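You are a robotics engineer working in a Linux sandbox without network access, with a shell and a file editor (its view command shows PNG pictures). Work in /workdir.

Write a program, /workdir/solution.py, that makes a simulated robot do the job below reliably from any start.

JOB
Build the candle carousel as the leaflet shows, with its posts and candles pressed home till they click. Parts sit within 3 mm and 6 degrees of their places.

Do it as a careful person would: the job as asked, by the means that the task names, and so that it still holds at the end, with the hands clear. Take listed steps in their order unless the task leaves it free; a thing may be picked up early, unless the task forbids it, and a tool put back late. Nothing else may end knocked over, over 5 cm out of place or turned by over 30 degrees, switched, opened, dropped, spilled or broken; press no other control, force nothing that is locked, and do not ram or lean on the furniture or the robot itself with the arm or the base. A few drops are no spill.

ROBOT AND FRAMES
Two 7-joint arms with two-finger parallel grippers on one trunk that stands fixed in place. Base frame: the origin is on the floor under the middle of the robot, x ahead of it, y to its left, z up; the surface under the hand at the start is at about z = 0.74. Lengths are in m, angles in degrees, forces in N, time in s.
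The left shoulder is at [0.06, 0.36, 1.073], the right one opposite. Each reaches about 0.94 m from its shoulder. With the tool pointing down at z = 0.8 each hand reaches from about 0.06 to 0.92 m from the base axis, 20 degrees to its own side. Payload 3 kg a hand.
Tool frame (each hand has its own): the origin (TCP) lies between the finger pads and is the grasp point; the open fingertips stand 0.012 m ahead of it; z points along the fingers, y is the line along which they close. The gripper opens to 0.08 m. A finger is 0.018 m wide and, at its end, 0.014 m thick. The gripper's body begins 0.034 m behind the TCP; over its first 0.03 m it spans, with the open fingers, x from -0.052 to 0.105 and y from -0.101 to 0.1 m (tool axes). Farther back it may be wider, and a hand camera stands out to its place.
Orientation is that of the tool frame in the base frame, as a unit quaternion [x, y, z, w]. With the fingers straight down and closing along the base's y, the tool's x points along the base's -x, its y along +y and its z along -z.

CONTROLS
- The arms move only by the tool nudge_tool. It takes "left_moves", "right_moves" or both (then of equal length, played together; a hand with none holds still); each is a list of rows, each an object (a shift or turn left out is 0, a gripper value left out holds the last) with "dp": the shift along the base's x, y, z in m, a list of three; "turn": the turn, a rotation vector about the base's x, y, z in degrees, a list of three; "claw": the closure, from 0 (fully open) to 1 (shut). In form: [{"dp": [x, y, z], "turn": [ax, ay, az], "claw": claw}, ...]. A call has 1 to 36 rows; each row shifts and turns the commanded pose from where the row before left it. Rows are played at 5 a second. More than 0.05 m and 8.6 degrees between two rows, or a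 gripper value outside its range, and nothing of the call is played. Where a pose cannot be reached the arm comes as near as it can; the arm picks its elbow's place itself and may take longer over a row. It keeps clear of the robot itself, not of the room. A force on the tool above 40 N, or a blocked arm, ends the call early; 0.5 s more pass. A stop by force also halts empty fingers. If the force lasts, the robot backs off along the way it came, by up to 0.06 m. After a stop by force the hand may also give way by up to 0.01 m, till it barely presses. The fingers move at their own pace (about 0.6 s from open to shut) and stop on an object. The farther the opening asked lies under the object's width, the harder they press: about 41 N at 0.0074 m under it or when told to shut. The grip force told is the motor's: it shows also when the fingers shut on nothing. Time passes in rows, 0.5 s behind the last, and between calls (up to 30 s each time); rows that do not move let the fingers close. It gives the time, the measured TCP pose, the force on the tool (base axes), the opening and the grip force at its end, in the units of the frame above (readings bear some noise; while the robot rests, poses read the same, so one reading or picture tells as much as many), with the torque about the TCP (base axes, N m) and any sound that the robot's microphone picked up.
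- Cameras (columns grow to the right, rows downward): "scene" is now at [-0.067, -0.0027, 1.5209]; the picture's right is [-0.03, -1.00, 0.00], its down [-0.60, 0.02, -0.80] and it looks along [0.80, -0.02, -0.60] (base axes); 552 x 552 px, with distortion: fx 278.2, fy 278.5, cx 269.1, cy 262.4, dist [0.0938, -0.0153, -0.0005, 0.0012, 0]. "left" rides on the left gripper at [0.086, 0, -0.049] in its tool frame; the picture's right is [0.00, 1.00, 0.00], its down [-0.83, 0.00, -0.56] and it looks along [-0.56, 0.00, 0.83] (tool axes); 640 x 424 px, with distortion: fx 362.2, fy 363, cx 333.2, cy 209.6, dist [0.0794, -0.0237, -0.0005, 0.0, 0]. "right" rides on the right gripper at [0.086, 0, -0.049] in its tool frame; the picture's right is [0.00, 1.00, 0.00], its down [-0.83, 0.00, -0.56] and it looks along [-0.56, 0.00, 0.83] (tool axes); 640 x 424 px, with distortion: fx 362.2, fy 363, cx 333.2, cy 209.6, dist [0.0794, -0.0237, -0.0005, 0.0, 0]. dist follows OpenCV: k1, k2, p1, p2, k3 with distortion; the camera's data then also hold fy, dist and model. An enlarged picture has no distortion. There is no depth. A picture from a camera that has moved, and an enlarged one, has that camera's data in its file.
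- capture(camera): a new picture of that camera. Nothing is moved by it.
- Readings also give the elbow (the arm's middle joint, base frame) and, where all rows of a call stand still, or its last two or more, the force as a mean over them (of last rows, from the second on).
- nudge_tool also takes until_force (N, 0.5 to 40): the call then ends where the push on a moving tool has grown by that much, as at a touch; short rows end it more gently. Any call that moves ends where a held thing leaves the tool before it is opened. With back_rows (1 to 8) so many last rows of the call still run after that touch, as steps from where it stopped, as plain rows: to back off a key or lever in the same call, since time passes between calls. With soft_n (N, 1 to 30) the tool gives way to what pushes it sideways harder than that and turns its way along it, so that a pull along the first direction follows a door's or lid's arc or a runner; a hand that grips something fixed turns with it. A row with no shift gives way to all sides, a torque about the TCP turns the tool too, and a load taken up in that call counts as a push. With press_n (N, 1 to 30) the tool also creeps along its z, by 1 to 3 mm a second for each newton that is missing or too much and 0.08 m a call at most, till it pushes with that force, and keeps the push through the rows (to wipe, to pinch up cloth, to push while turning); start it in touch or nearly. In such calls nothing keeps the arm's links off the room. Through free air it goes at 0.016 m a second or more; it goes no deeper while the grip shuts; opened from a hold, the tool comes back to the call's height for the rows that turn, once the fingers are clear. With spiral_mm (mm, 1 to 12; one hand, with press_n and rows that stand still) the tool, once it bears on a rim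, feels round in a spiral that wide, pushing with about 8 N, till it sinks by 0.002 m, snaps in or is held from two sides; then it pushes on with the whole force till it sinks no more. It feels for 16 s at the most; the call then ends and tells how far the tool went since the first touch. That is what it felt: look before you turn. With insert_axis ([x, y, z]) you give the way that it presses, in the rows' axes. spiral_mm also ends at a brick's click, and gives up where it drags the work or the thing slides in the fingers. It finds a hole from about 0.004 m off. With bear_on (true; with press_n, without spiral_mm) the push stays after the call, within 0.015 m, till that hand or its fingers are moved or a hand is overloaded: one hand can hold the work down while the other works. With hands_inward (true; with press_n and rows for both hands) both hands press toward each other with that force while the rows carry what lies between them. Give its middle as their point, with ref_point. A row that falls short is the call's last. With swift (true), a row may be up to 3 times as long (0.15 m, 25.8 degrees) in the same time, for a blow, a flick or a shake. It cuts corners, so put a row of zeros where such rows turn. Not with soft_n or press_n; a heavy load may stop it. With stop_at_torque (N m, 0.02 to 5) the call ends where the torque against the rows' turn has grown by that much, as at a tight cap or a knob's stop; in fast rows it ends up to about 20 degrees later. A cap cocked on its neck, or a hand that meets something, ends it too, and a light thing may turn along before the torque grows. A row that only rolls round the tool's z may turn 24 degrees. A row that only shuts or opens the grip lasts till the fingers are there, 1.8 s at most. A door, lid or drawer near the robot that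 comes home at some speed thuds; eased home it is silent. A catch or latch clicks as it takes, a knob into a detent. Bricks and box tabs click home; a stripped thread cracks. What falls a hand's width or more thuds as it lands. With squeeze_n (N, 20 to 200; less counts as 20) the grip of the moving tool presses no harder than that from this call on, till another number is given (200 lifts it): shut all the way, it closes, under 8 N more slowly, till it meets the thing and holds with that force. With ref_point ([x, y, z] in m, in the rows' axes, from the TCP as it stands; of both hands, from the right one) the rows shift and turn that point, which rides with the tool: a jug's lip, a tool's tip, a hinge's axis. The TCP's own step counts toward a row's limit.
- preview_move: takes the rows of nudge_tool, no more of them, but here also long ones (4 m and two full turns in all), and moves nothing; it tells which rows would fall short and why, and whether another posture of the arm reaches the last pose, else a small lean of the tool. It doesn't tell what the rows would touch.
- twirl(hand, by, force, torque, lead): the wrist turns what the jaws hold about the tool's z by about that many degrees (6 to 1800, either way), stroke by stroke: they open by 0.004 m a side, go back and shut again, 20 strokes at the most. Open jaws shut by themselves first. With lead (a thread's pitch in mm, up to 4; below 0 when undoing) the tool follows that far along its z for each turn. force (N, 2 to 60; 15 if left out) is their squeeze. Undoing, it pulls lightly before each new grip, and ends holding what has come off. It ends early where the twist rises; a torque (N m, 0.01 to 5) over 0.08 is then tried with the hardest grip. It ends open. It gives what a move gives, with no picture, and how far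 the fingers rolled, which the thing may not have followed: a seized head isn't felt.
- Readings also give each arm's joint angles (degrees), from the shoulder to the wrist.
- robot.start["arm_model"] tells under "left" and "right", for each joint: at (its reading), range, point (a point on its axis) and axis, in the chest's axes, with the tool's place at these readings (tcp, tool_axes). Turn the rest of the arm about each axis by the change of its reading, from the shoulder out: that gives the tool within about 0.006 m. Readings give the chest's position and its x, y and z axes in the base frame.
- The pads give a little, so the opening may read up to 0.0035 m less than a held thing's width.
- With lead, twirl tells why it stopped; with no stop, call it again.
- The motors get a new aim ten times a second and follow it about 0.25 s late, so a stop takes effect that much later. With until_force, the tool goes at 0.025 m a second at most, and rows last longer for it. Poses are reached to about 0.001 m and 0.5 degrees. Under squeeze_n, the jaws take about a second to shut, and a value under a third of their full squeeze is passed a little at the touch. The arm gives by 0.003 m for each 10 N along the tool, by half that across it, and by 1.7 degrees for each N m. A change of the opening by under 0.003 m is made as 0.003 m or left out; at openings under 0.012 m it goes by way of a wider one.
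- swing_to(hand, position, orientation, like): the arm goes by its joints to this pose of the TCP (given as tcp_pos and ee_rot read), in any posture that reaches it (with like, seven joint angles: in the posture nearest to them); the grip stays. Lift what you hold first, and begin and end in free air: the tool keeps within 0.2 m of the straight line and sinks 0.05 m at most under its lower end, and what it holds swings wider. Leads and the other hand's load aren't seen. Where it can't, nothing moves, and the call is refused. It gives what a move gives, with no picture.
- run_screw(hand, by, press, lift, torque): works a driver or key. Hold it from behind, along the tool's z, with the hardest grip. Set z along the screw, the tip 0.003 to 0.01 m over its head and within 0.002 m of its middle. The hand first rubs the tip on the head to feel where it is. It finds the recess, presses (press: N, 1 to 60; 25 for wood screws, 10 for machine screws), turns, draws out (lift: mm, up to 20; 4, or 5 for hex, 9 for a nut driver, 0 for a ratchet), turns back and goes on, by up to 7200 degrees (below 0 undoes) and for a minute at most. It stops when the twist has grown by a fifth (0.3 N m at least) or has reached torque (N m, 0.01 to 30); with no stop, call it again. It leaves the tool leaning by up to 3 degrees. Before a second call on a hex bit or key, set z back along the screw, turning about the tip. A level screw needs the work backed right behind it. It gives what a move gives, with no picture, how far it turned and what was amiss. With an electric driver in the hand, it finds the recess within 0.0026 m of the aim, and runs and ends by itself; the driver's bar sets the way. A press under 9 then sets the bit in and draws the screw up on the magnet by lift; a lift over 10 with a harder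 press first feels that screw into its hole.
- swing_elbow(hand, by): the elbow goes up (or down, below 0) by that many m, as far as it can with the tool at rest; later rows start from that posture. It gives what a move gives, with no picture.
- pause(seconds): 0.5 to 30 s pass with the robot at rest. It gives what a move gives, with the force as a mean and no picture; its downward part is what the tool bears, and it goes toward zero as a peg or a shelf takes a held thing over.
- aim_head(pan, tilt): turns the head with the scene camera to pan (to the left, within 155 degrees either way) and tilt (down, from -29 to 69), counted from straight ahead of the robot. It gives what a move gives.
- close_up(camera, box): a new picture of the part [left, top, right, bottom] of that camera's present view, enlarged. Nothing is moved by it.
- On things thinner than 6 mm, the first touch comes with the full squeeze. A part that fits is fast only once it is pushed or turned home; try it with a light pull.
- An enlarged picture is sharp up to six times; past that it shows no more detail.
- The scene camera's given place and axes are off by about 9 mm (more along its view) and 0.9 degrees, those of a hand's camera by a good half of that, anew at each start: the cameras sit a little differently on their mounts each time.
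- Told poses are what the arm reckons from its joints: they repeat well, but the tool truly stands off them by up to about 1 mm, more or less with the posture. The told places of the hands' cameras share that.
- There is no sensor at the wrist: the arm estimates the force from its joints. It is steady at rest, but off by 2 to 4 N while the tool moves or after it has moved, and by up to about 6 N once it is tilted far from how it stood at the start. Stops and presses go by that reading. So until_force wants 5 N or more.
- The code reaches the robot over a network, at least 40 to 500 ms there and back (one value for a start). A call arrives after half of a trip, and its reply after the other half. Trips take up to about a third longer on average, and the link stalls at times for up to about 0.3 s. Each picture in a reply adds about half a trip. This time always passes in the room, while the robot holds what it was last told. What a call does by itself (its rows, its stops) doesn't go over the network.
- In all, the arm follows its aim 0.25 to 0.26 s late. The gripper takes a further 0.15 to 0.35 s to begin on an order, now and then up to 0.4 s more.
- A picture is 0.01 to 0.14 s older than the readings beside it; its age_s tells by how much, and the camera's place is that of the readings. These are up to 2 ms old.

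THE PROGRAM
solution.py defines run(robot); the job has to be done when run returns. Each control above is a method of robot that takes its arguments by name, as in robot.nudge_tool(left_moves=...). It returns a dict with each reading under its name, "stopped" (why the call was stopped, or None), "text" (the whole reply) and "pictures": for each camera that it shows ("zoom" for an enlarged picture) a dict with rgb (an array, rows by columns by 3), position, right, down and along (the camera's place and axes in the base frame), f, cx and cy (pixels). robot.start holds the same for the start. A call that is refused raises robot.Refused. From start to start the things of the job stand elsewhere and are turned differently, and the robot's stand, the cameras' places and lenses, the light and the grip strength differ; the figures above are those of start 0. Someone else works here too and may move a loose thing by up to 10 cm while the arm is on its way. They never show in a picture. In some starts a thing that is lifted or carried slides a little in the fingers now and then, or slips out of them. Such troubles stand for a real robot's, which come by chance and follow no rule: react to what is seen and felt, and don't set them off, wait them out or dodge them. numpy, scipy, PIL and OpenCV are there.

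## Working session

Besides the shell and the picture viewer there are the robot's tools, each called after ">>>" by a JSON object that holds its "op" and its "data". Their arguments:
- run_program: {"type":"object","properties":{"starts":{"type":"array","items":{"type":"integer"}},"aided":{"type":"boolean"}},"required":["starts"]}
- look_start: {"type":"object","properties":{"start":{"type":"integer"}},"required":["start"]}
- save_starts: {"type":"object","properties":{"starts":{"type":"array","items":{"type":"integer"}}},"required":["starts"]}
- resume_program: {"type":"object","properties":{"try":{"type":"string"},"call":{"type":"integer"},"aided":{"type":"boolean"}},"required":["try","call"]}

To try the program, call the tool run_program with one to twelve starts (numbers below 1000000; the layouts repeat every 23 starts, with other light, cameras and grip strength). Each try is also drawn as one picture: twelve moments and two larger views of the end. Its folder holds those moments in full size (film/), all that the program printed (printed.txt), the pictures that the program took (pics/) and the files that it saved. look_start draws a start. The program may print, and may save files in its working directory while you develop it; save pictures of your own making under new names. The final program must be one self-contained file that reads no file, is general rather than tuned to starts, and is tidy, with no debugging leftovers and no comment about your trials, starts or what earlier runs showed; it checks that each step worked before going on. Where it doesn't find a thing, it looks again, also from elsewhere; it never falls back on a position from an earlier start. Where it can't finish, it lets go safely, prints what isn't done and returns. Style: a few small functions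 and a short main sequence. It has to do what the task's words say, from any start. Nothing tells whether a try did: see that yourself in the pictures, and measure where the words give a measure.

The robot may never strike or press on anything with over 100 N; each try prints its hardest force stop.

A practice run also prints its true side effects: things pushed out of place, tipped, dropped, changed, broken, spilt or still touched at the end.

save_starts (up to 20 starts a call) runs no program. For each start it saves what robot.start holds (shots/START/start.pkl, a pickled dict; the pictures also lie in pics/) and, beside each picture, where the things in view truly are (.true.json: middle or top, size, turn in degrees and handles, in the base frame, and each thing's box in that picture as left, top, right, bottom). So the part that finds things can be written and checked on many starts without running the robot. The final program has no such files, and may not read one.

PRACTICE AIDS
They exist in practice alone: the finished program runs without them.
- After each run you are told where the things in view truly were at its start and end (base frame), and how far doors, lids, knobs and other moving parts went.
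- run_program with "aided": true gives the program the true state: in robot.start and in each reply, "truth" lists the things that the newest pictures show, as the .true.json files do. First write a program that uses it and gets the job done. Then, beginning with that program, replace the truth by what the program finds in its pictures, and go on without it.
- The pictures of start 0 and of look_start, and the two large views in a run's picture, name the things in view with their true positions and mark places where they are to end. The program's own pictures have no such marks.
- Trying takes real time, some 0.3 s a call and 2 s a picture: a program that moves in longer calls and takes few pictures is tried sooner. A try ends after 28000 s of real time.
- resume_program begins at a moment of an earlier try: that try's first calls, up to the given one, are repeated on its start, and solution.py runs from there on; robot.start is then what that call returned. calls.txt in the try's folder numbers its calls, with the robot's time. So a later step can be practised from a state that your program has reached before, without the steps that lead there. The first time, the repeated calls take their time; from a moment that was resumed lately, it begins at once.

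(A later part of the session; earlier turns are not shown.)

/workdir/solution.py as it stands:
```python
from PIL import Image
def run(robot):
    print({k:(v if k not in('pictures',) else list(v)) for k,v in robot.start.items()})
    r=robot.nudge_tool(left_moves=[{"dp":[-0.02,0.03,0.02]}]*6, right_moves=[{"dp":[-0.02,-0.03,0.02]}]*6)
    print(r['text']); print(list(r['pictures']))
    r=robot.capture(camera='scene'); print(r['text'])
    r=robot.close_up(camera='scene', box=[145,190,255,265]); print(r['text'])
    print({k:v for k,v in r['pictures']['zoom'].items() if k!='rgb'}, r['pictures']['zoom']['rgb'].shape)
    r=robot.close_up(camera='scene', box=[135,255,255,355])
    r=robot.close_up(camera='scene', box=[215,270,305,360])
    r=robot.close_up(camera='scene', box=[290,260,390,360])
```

View /workdir/runs/002_start0/pics/003_zoom.png

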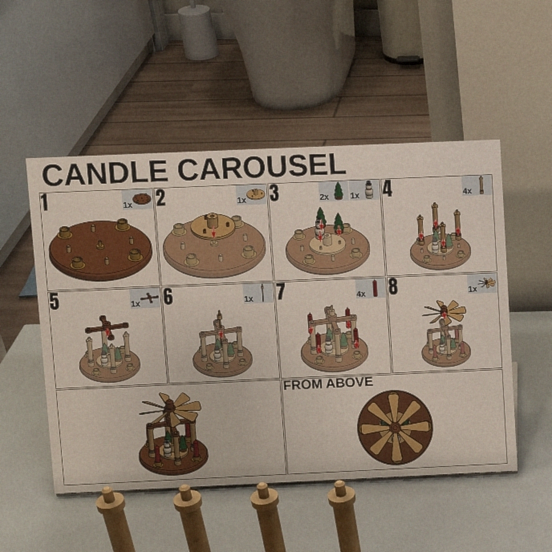

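View /workdir/runs/002_start0/pics/004_zoom.png

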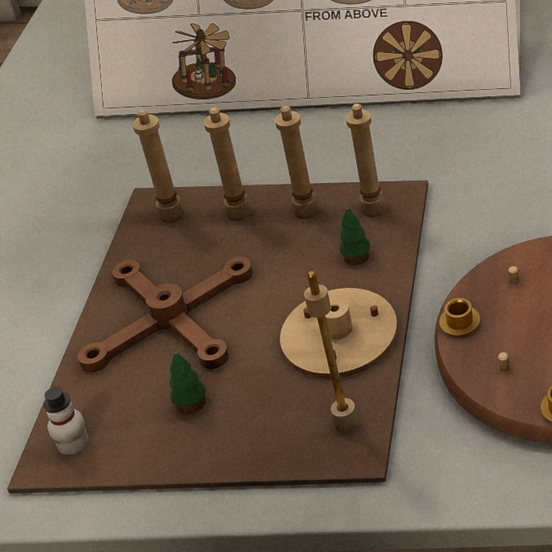

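View /workdir/runs/002_start0/pics/005_zoom.png

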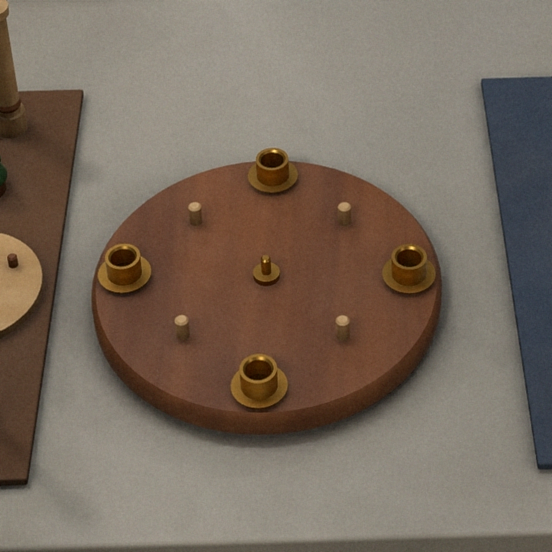

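View /workdir/runs/002_start0/film.png

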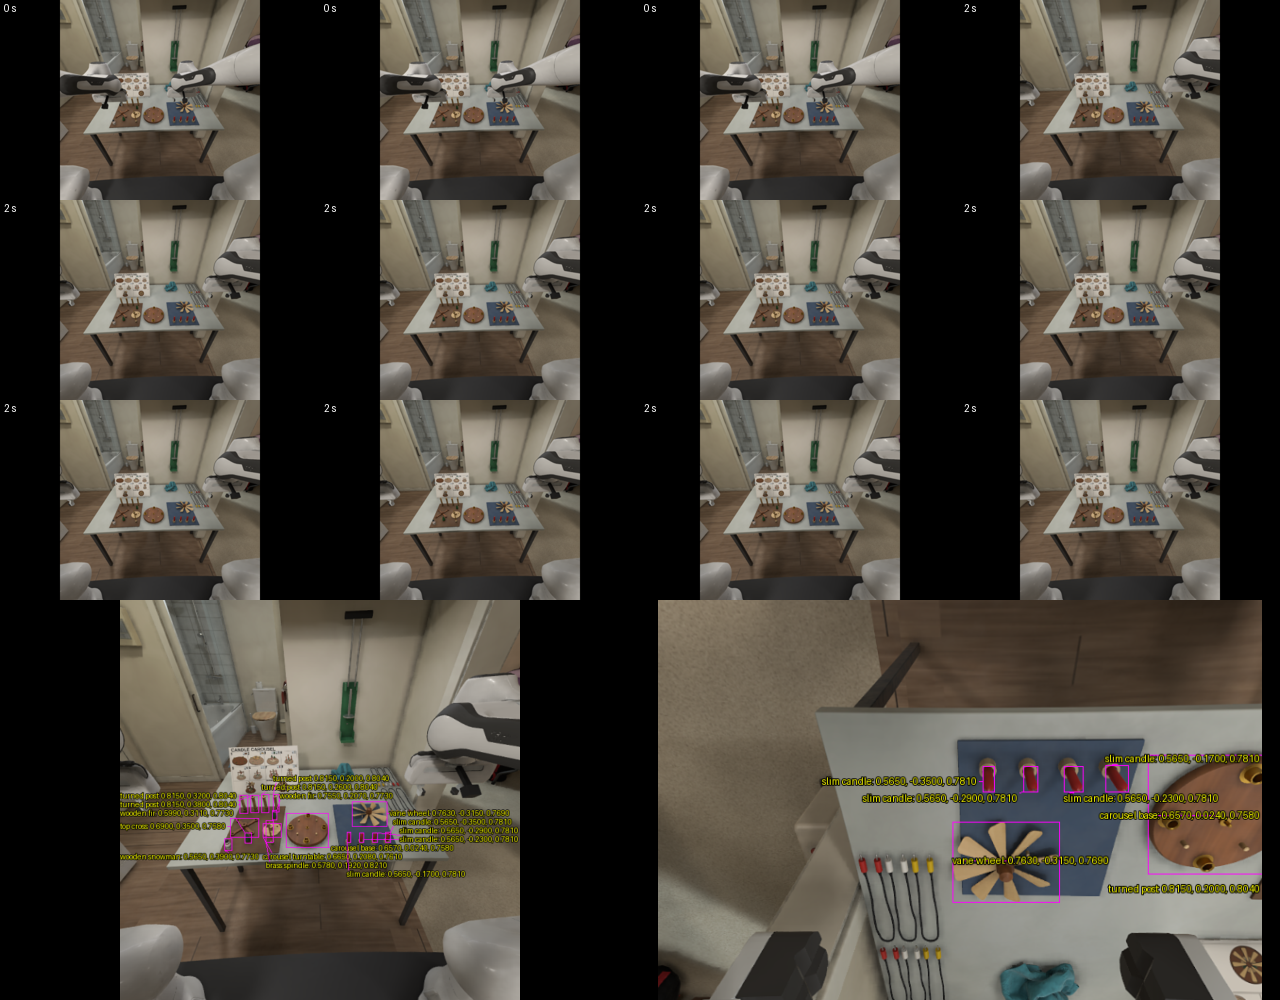

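```bash
cd /workdir; cat > devlib.py <<'E'
import numpy as np, pickle
from scipy.spatial.transform import Rotation as Rot
DOWN=Rot.from_quat([0,1,0,0])
class D:
    def __init__(s,robot):
        s.r=robot; s.last=robot.start
    def pose(s,h):
        return np.array(s.last[h+'_tcp_pos']), Rot.from_quat(s.last[h+'_ee_rot'])
    def go(s,h,p,R=None,claw=None,step=0.04,**kw):
        p0,R0=s.pose(h)
        dp=np.array(p)-p0
        rv=np.zeros(3) if R is None else np.degrees((R*R0.inv()).as_rotvec())
        n=int(max(1,np.ceil(np.linalg.norm(dp)/step),np.ceil(np.linalg.norm(rv)/8)))
        row={'dp':list(dp/n),'turn':list(rv/n)}
        if claw is not None: row['claw']=claw
        s.last=s.r.nudge_tool(**{h+'_moves':[row]*n},**kw)
        if s.last['stopped']: print('STOP',s.last['stopped'])
        return s.last
def ori(yaw=0,pitch=0):
    return Rot.from_euler('z',yaw,degrees=True)*Rot.from_euler('y',-pitch,degrees=True)*DOWN
E
cat devlib.py > solution.py; cat >> solution.py <<'E'
def run(robot):
    d=D(robot)
    d.go('left',[0.80,0.30,1.03],ori(0,35))
    robot.capture(camera='left')
    for box in ([150,60,330,240],[330,60,510,240],[150,200,330,380],[330,200,510,380]):
        robot.close_up(camera='left',box=box)
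    print(d.last['text'])
E
```

```text
(no output)
```

>>> {"op": "run_program", "data": {"starts": [0], "aided": true}}

```text
start 0: the program ran to its end; ended at 3 s after 6 calls; force stops 0; side effects: none; picture: runs/003_start0/film.png
truly, at the start (base frame, m): carousel base middle [0.657, 0.024, 0.758], turned 178.0 degrees; carousel turntable middle [0.665, 0.208, 0.761], turned -90.0 degrees; wooden snowman middle [0.565, 0.39, 0.773], turned -90.0 degrees; wooden fir middle [0.755, 0.207, 0.773], turned 174.0 degrees; wooden fir middle [0.599, 0.311, 0.773], turned 51.0 degrees; top cross middle [0.69, 0.35, 0.758], turned -90.0 degrees; brass spindle middle [0.578, 0.192, 0.821], turned -90.0 degrees; vane wheel middle [0.763, -0.315, 0.769], turned 12.0 degrees; turned post middle [0.815, 0.38, 0.804], turned -90.0 degrees; turned post middle [0.815, 0.32, 0.804], turned -90.0 degrees; turned post middle [0.815, 0.26, 0.804], turned -90.0 degrees; turned post middle [0.815, 0.2, 0.804], turned -90.0 degrees; slim candle middle [0.565, -0.17, 0.781], turned -90.0 degrees; slim candle middle [0.565, -0.23, 0.781], turned -90.0 degrees; slim candle middle [0.565, -0.29, 0.781], turned -90.0 degrees; slim candle middle [0.565, -0.35, 0.781], turned -90.0 degrees
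truly, at the end (base frame, m): carousel base middle [0.657, 0.024, 0.758], turned 178.0 degrees; carousel turntable middle [0.665, 0.208, 0.761], turned -90.0 degrees; wooden snowman middle [0.565, 0.39, 0.773], turned -90.0 degrees; wooden fir middle [0.755, 0.207, 0.773], turned 174.0 degrees; wooden fir middle [0.599, 0.311, 0.773], turned 51.0 degrees; top cross middle [0.69, 0.35, 0.758], turned -90.0 degrees; brass spindle middle [0.578, 0.192, 0.821], turned -90.0 degrees; vane wheel middle [0.763, -0.315, 0.769], turned 12.0 degrees; turned post middle [0.815, 0.38, 0.804], turned -90.0 degrees; turned post middle [0.815, 0.32, 0.804], turned -90.0 degrees; turned post middle [0.815, 0.26, 0.804], turned -90.0 degrees; turned post middle [0.815, 0.2, 0.804], turned -90.0 degrees; slim candle middle [0.565, -0.17, 0.781], turned -90.0 degrees; slim candle middle [0.565, -0.23, 0.781], turned -90.0 degrees; slim candle middle [0.565, -0.29, 0.781], turned -90.0 degrees; slim candle middle [0.565, -0.35, 0.781], turned -90.0 degrees
t: 2.5
left_tcp_pos: [0.8002, 0.3, 1.0292]
left_ee_rot: [0.0, 0.954, 0.001, 0.3]
left_contact_force: [-0.3, -1.9, -1.5]
left_moment: [0.21, 0.12, 0.04]
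left_gripper_width: 0.08
left_grasp_force: 0.0
left_joint angles: [2.5, 23.8, 1.8, 105.3, -11.0, 16.3, 13.6]
left_elbow: [0.2631, 0.3481, 1.3289]
right_tcp_pos: [0.5232, -0.189, 1.0464]
right_ee_rot: [0.0, 1.0, 0.0, 0.0]
right_contact_force: [-0.2, -0.3, 0.5]
right_moment: [-0.08, 0.12, -0.02]
right_gripper_width: 0.08
right_grasp_force: 0.2
right_joint angles: [14.3, -7.6, 5.8, 131.2, 0.9, 56.4, 19.6]
right_elbow: [0.0961, -0.3419, 1.397]
left joints allow a turn about the tool's z of: [250.0, -150.0]
chest position: [0.0001, 0.0001, 1.0731]
chest axes: [[1.0, -0.0001, -0.0001], [0.0001, 1.0, 0.0], [0.0001, 0.0, 1.0]]
head pan, tilt: [-1.6, 37.1]
```

```bash
cd /workdir; cat > mont.py <<'E'
import sys,cv2,numpy as np
# usage: mont.py out cols rot files...
out,cols,rot=sys.argv[1],int(sys.argv[2]),int(sys.argv[3])
ims=[]
for f in sys.argv[4:]:
    im=cv2.imread(f)
    if rot: im=im[::-1,::-1].copy()
    cv2.putText(im,f.split('/')[-1][:-4] if 'shots' not in f else f[6:-4],(4,16),0,0.5,(0,255,255),1)
    ims.append(im)
H=max(i.shape[0] for i in ims);W=max(i.shape[1] for i in ims)
rows=(len(ims)+cols-1)//cols
M=np.zeros((rows*H,cols*W,3),np.uint8)
for k,i in enumerate(ims):
    M[k//cols*H:k//cols*H+i.shape[0],k%cols*W:k%cols*W+i.shape[1]]=i
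cv2.imwrite(out,M)
E
ls runs/003_start0/pics; python3 mont.py /tmp/m.png 2 1 runs/003_start0/pics/00{6,5,4,3}_zoom.png runs/003_start0/pics/002_left.png
```

```text
000_left.json
000_left.png
000_right.json
000_right.png
000_scene.json
000_scene.png
002_left.json
002_left.png
003_zoom.json
003_zoom.png
004_zoom.json
004_zoom.png
005_zoom.json
005_zoom.png
006_zoom.json
006_zoom.png
```

View /tmp/m.png

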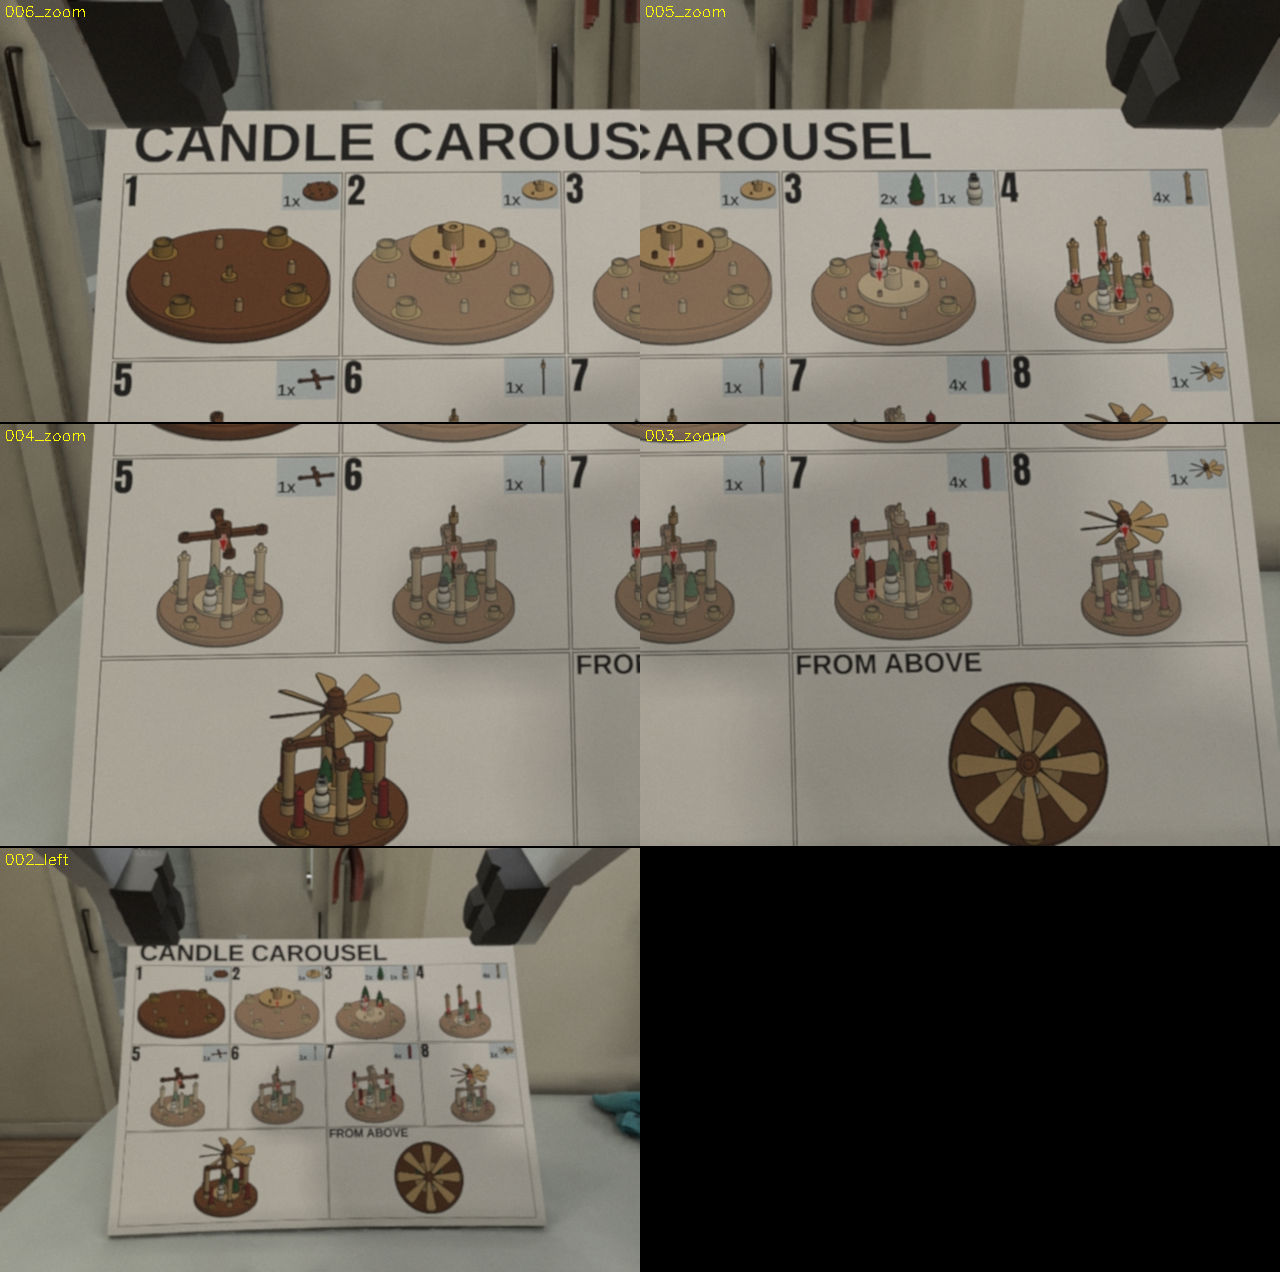

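```bash
cd /workdir; python3 mont.py /tmp/m.png 3 1 shots/{1,2,3,4,5,6,7,8,9,10,11}/pics/000_left.png;  python3 mont.py /tmp/m2.png 3 1 shots/{1,2,3,4,5,6,7,8,9,10,11}/pics/000_right.png; python3 mont.py /tmp/m3.png 4 0 shots/{0,1,2,3,4,5,6,7,8,9,10,11}/pics/000_scene.png
```

```text
(no output)
```

View /tmp/m.png

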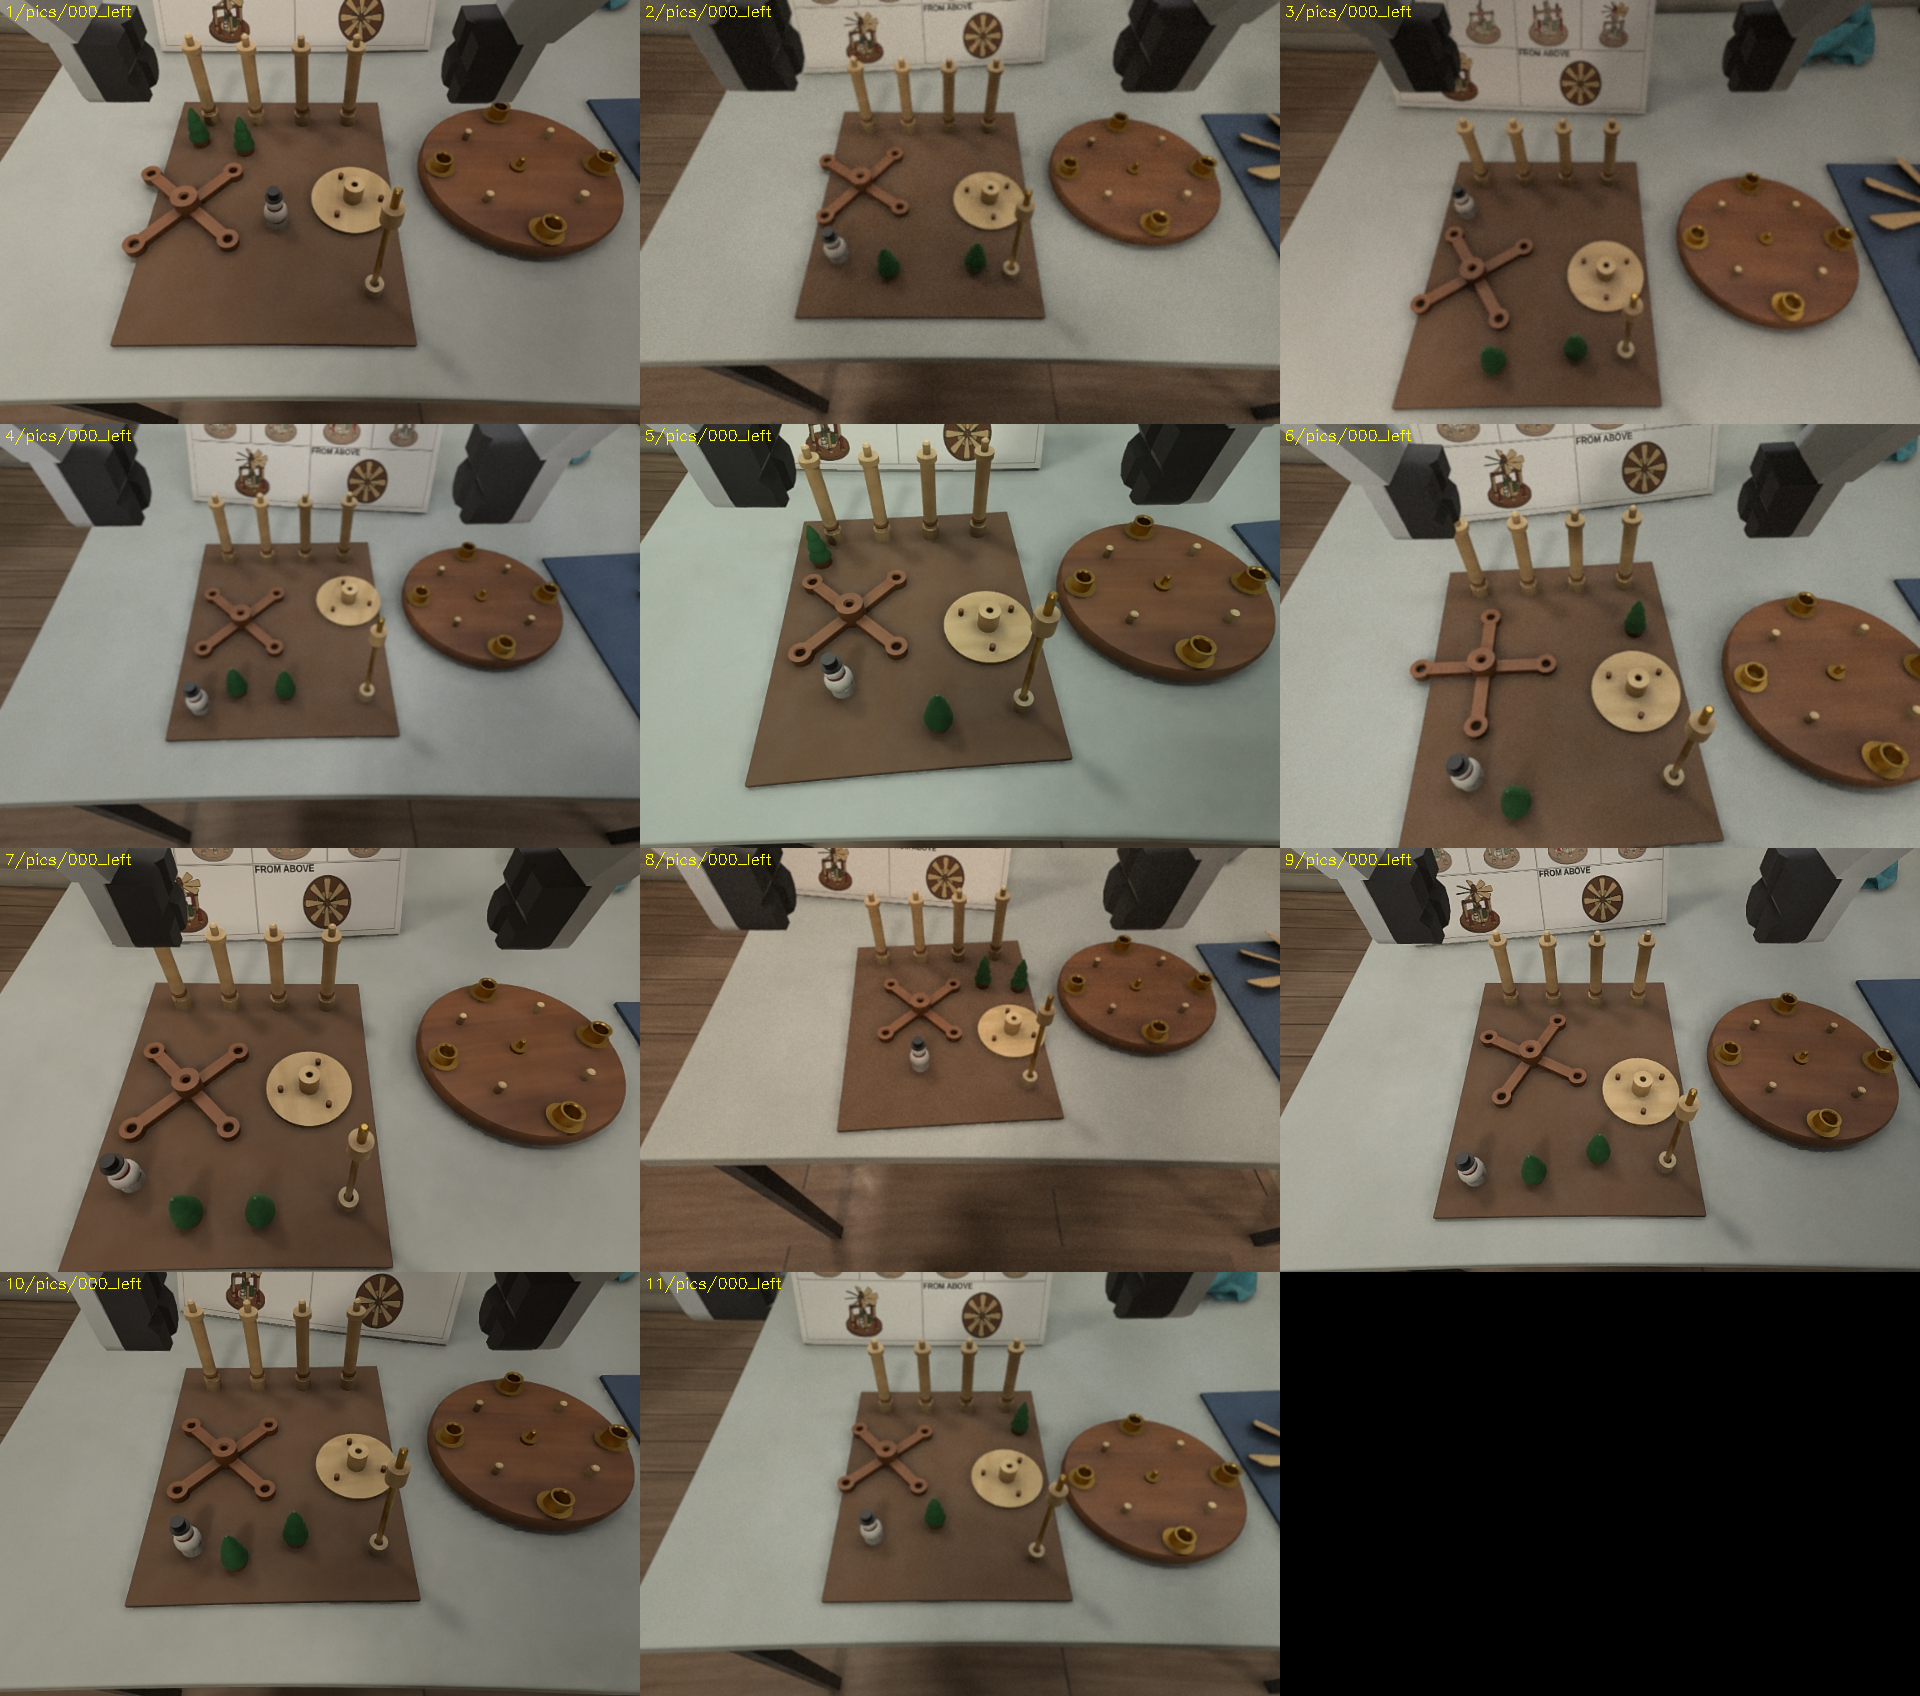

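View /tmp/m2.png

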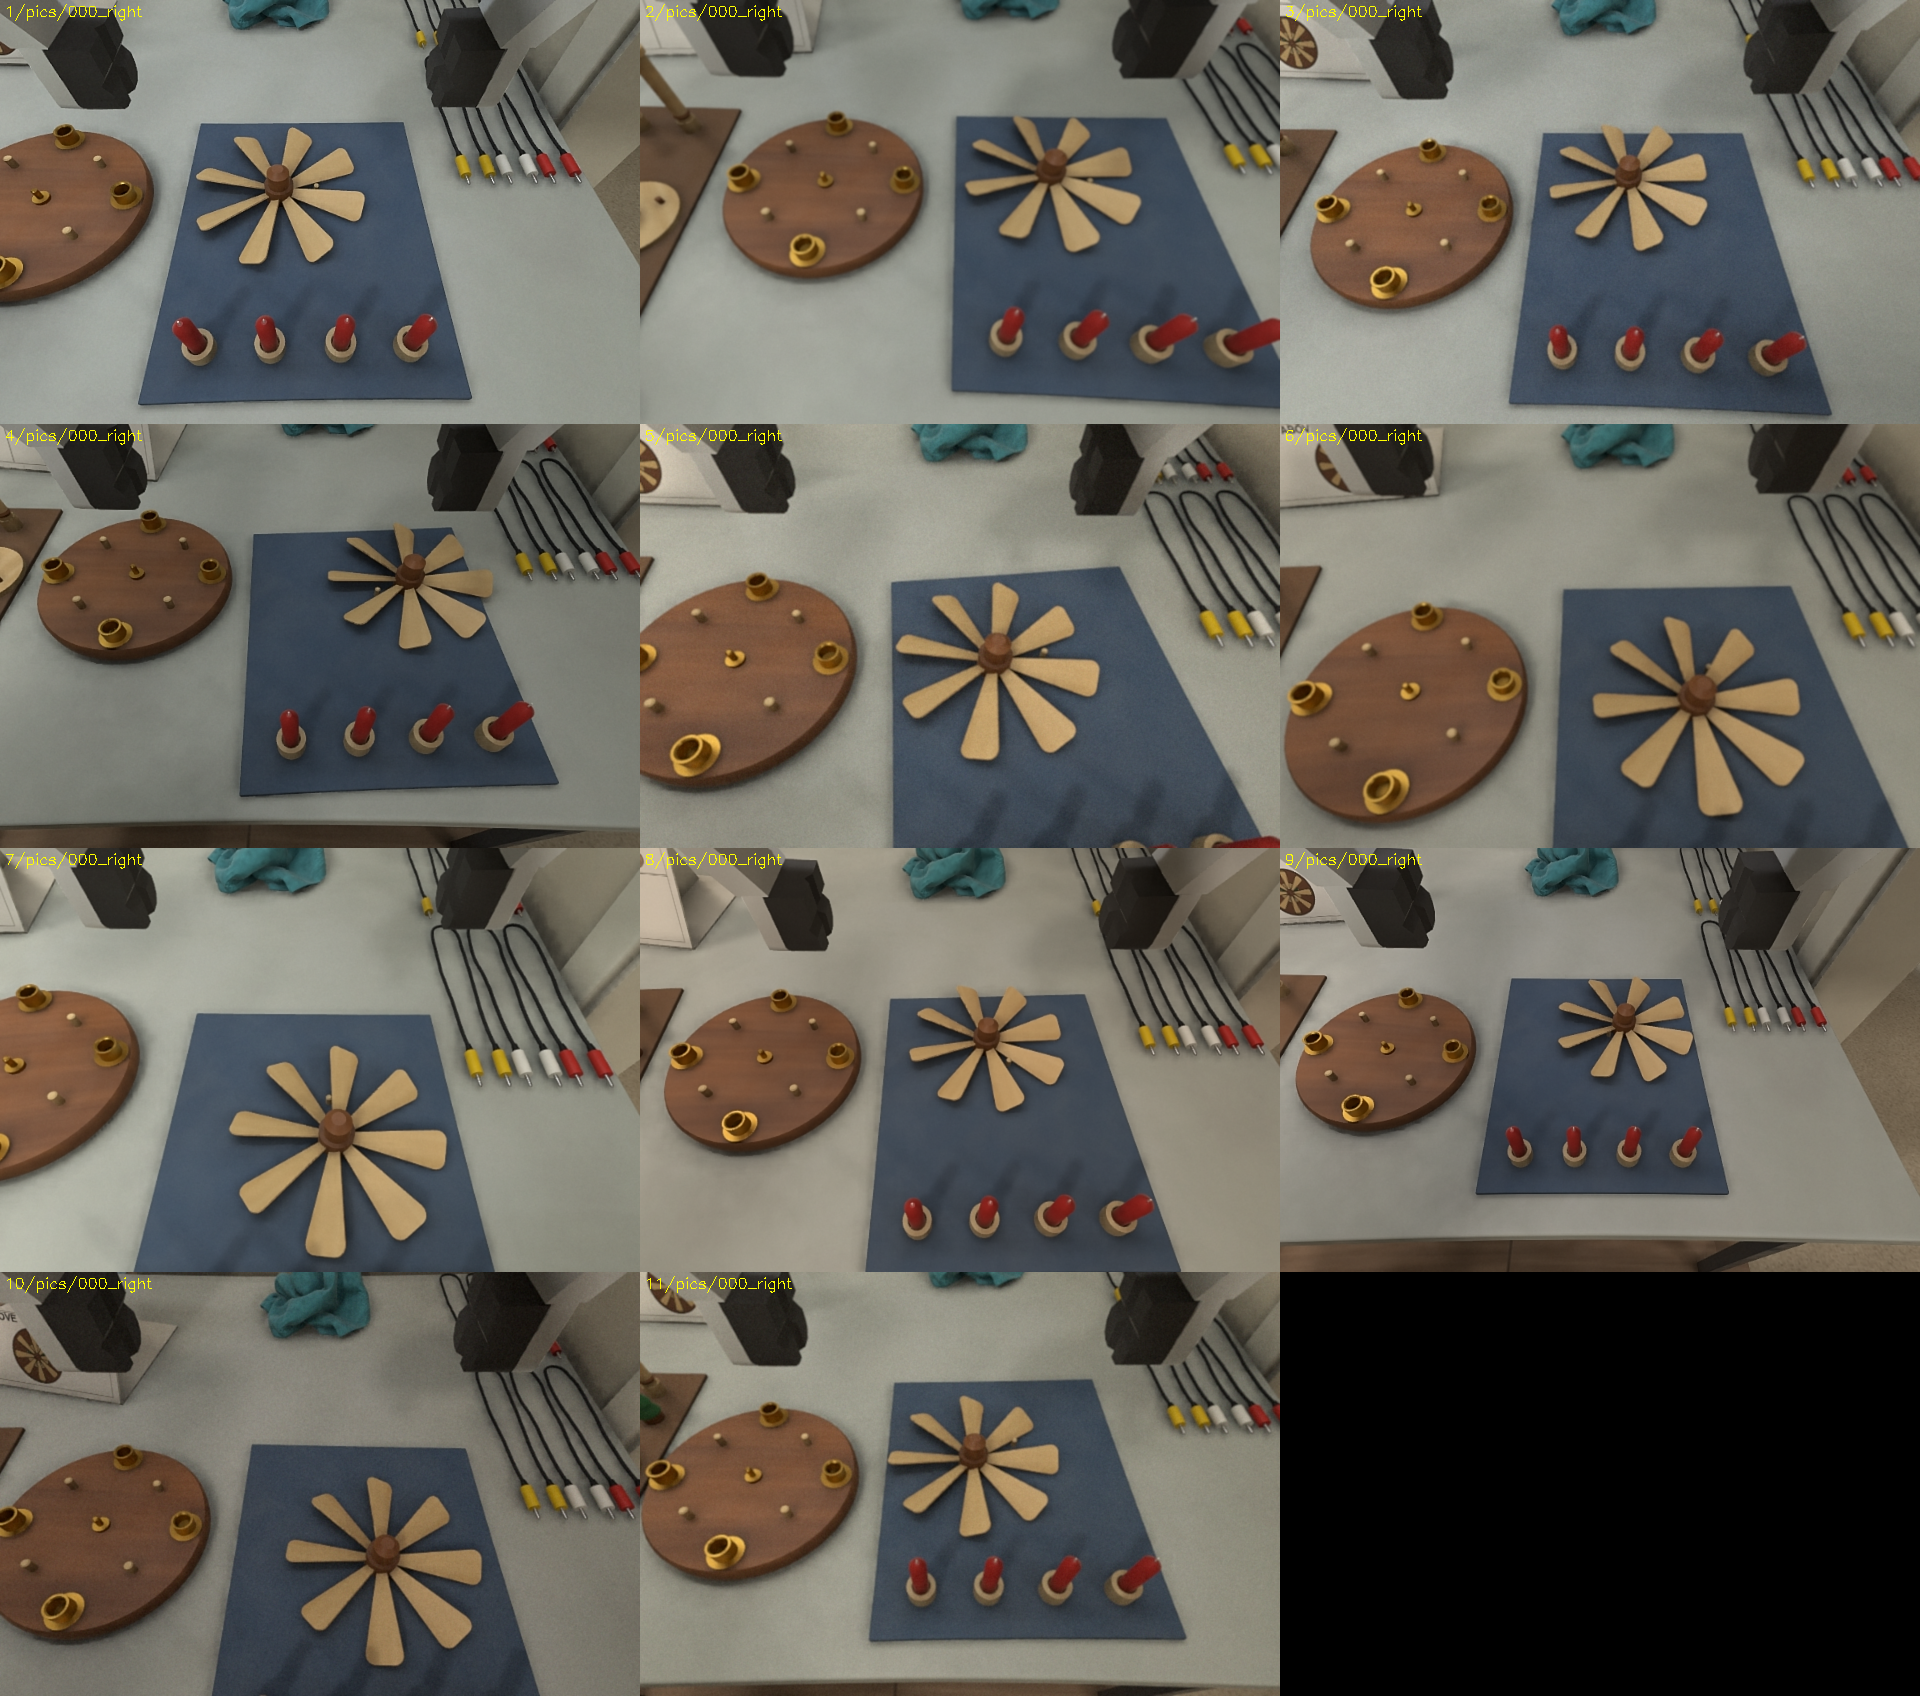

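View /tmp/m3.png

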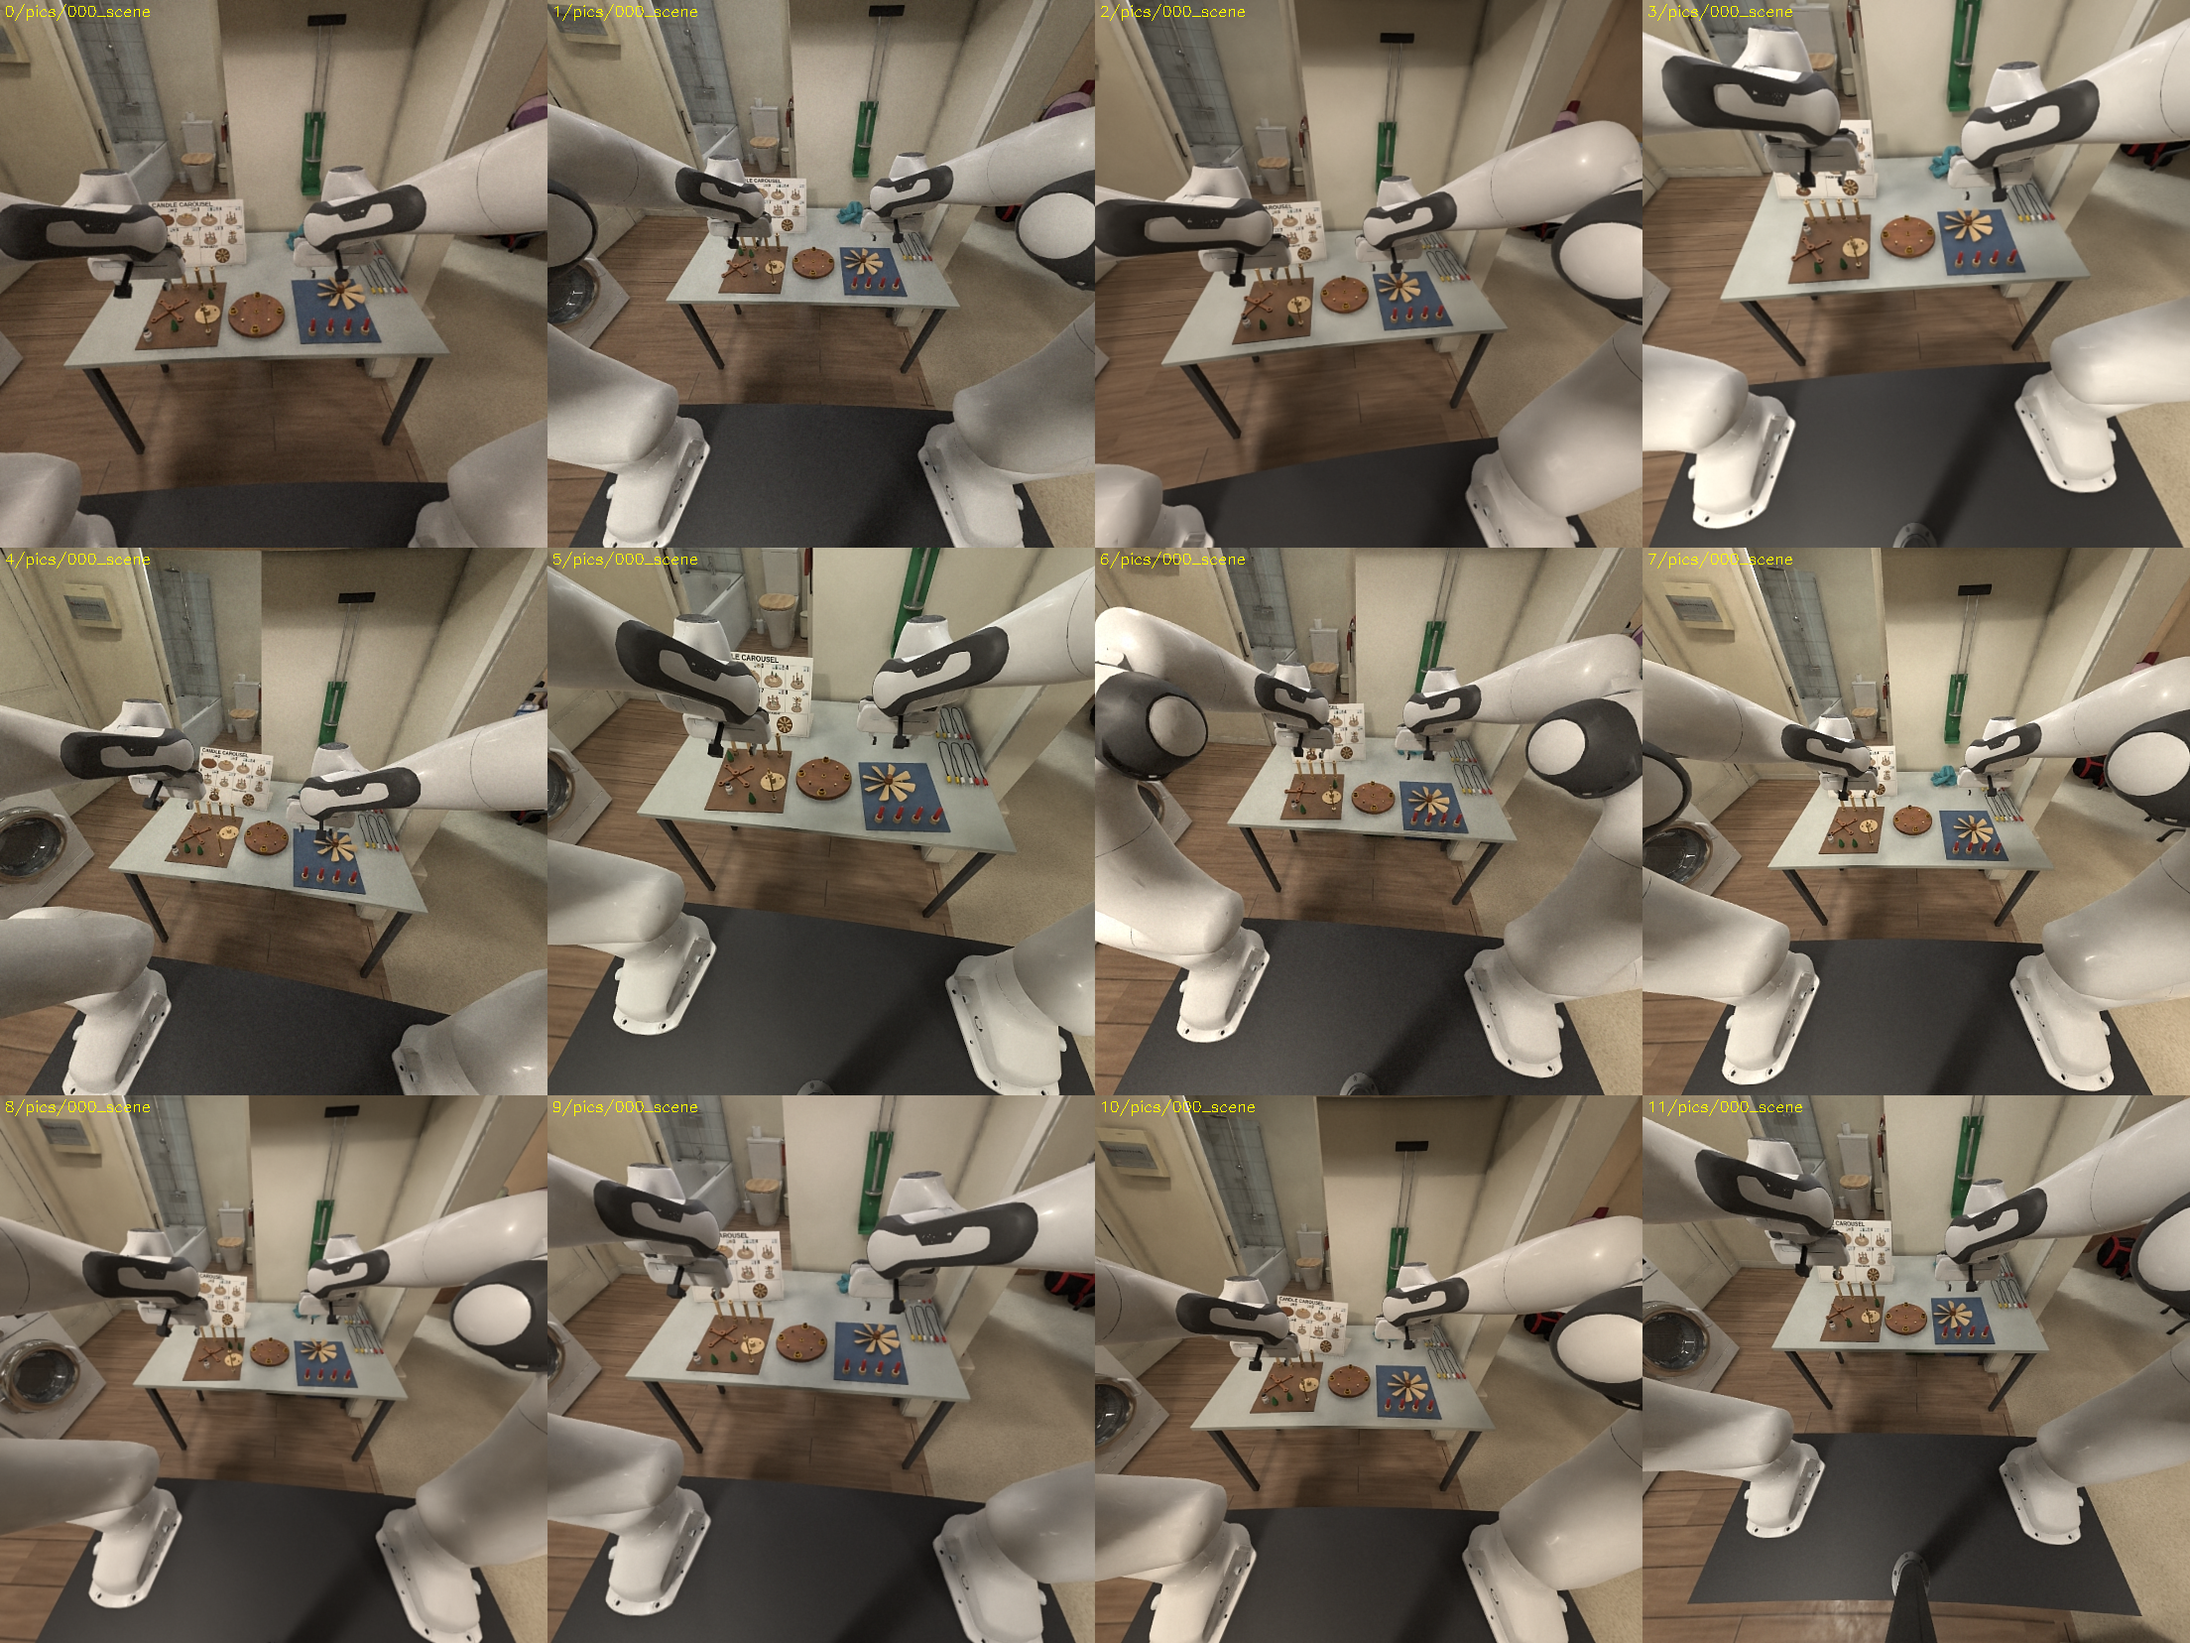

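```bash
cd /workdir; cat >> devlib.py <<'E'
def proj(c,P):
    d=np.atleast_2d(P)-np.array(c['position'])
    x=d@np.array(c['right']);y=d@np.array(c['down']);z=d@np.array(c['along'])
    x=x/z;y=y/z
    if 'dist' in c:
        k1,k2,p1,p2,k3=c['dist'];r=x*x+y*y;g=1+k1*r+k2*r*r+k3*r**3
        x,y=x*g+2*p1*x*y+p2*(r+2*x*x),y*g+p1*(r+2*y*y)+2*p2*x*y
    return np.c_[c['cx']+c['f']*x,c['cy']+c.get('fy',c['f'])*y]
def zoom(robot,h,c,centre,size,label=''):
    P=np.array([[i,j,k] for i in(-.5,.5) for j in(-.5,.5) for k in(-.5,.5)])*size+centre
    uv=proj(c,P);lo=uv.min(0)-4;hi=uv.max(0)+4
    box=[int(max(0,lo[0])),int(max(0,lo[1])),int(min(639,hi[0])),int(min(423,hi[1]))]
    try:
        r=robot.close_up(camera=h,box=box);print(label,box,r['text']);return r['pictures']['zoom']
    except robot.Refused as e: print(label,box,'refused',e)
def look(d,h,cam,R):
    d.go(h,np.array(cam)-R.apply([0.086,0,-0.049]),R)
    return d.r.capture(camera=h)['pictures'][h]
E
cat devlib.py > solution.py; cat >> solution.py <<'E'
def run(robot):
    d=D(robot)
    T=robot.start['truth']
    def th(n): return [(np.array(t['centre']),np.array(t['size'])) for t in T if n in t['name']]
    d.go('right',[0.45,-0.35,1.05])
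    c=look(d,'left',[0.38,0.30,0.87],ori(0,35))
    for n in ('snowman','fir','cross','turntable','spindle','post'):
        zoom(robot,'left',c,*th(n)[-1],n)
    c=look(d,'left',[0.40,0.03,0.87],ori(0,35))
    zoom(robot,'left',c,*th('base')[0],'base')
    zoom(robot,'left',c,[0.657,0.024,0.77],[0.03,0.1,0.03],'base')
    zoom(robot,'left',c,[0.57,0.024,0.77],[0.03,0.04,0.03],'base')
    zoom(robot,'left',c,*th('spindle')[0],'sp')
    d.go('left',[0.45,0.25,1.05],ori())
    c=look(d,'right',[0.38,-0.27,0.87],ori(0,35))
    for n in ('wheel','candle'):
        zoom(robot,'right',c,*th(n)[1 if n=='candle' else 0],n)
    zoom(robot,'right',c,th('wheel')[0][0],[0.04,0.04,0.05],n)
E
```

```text
(no output)
```

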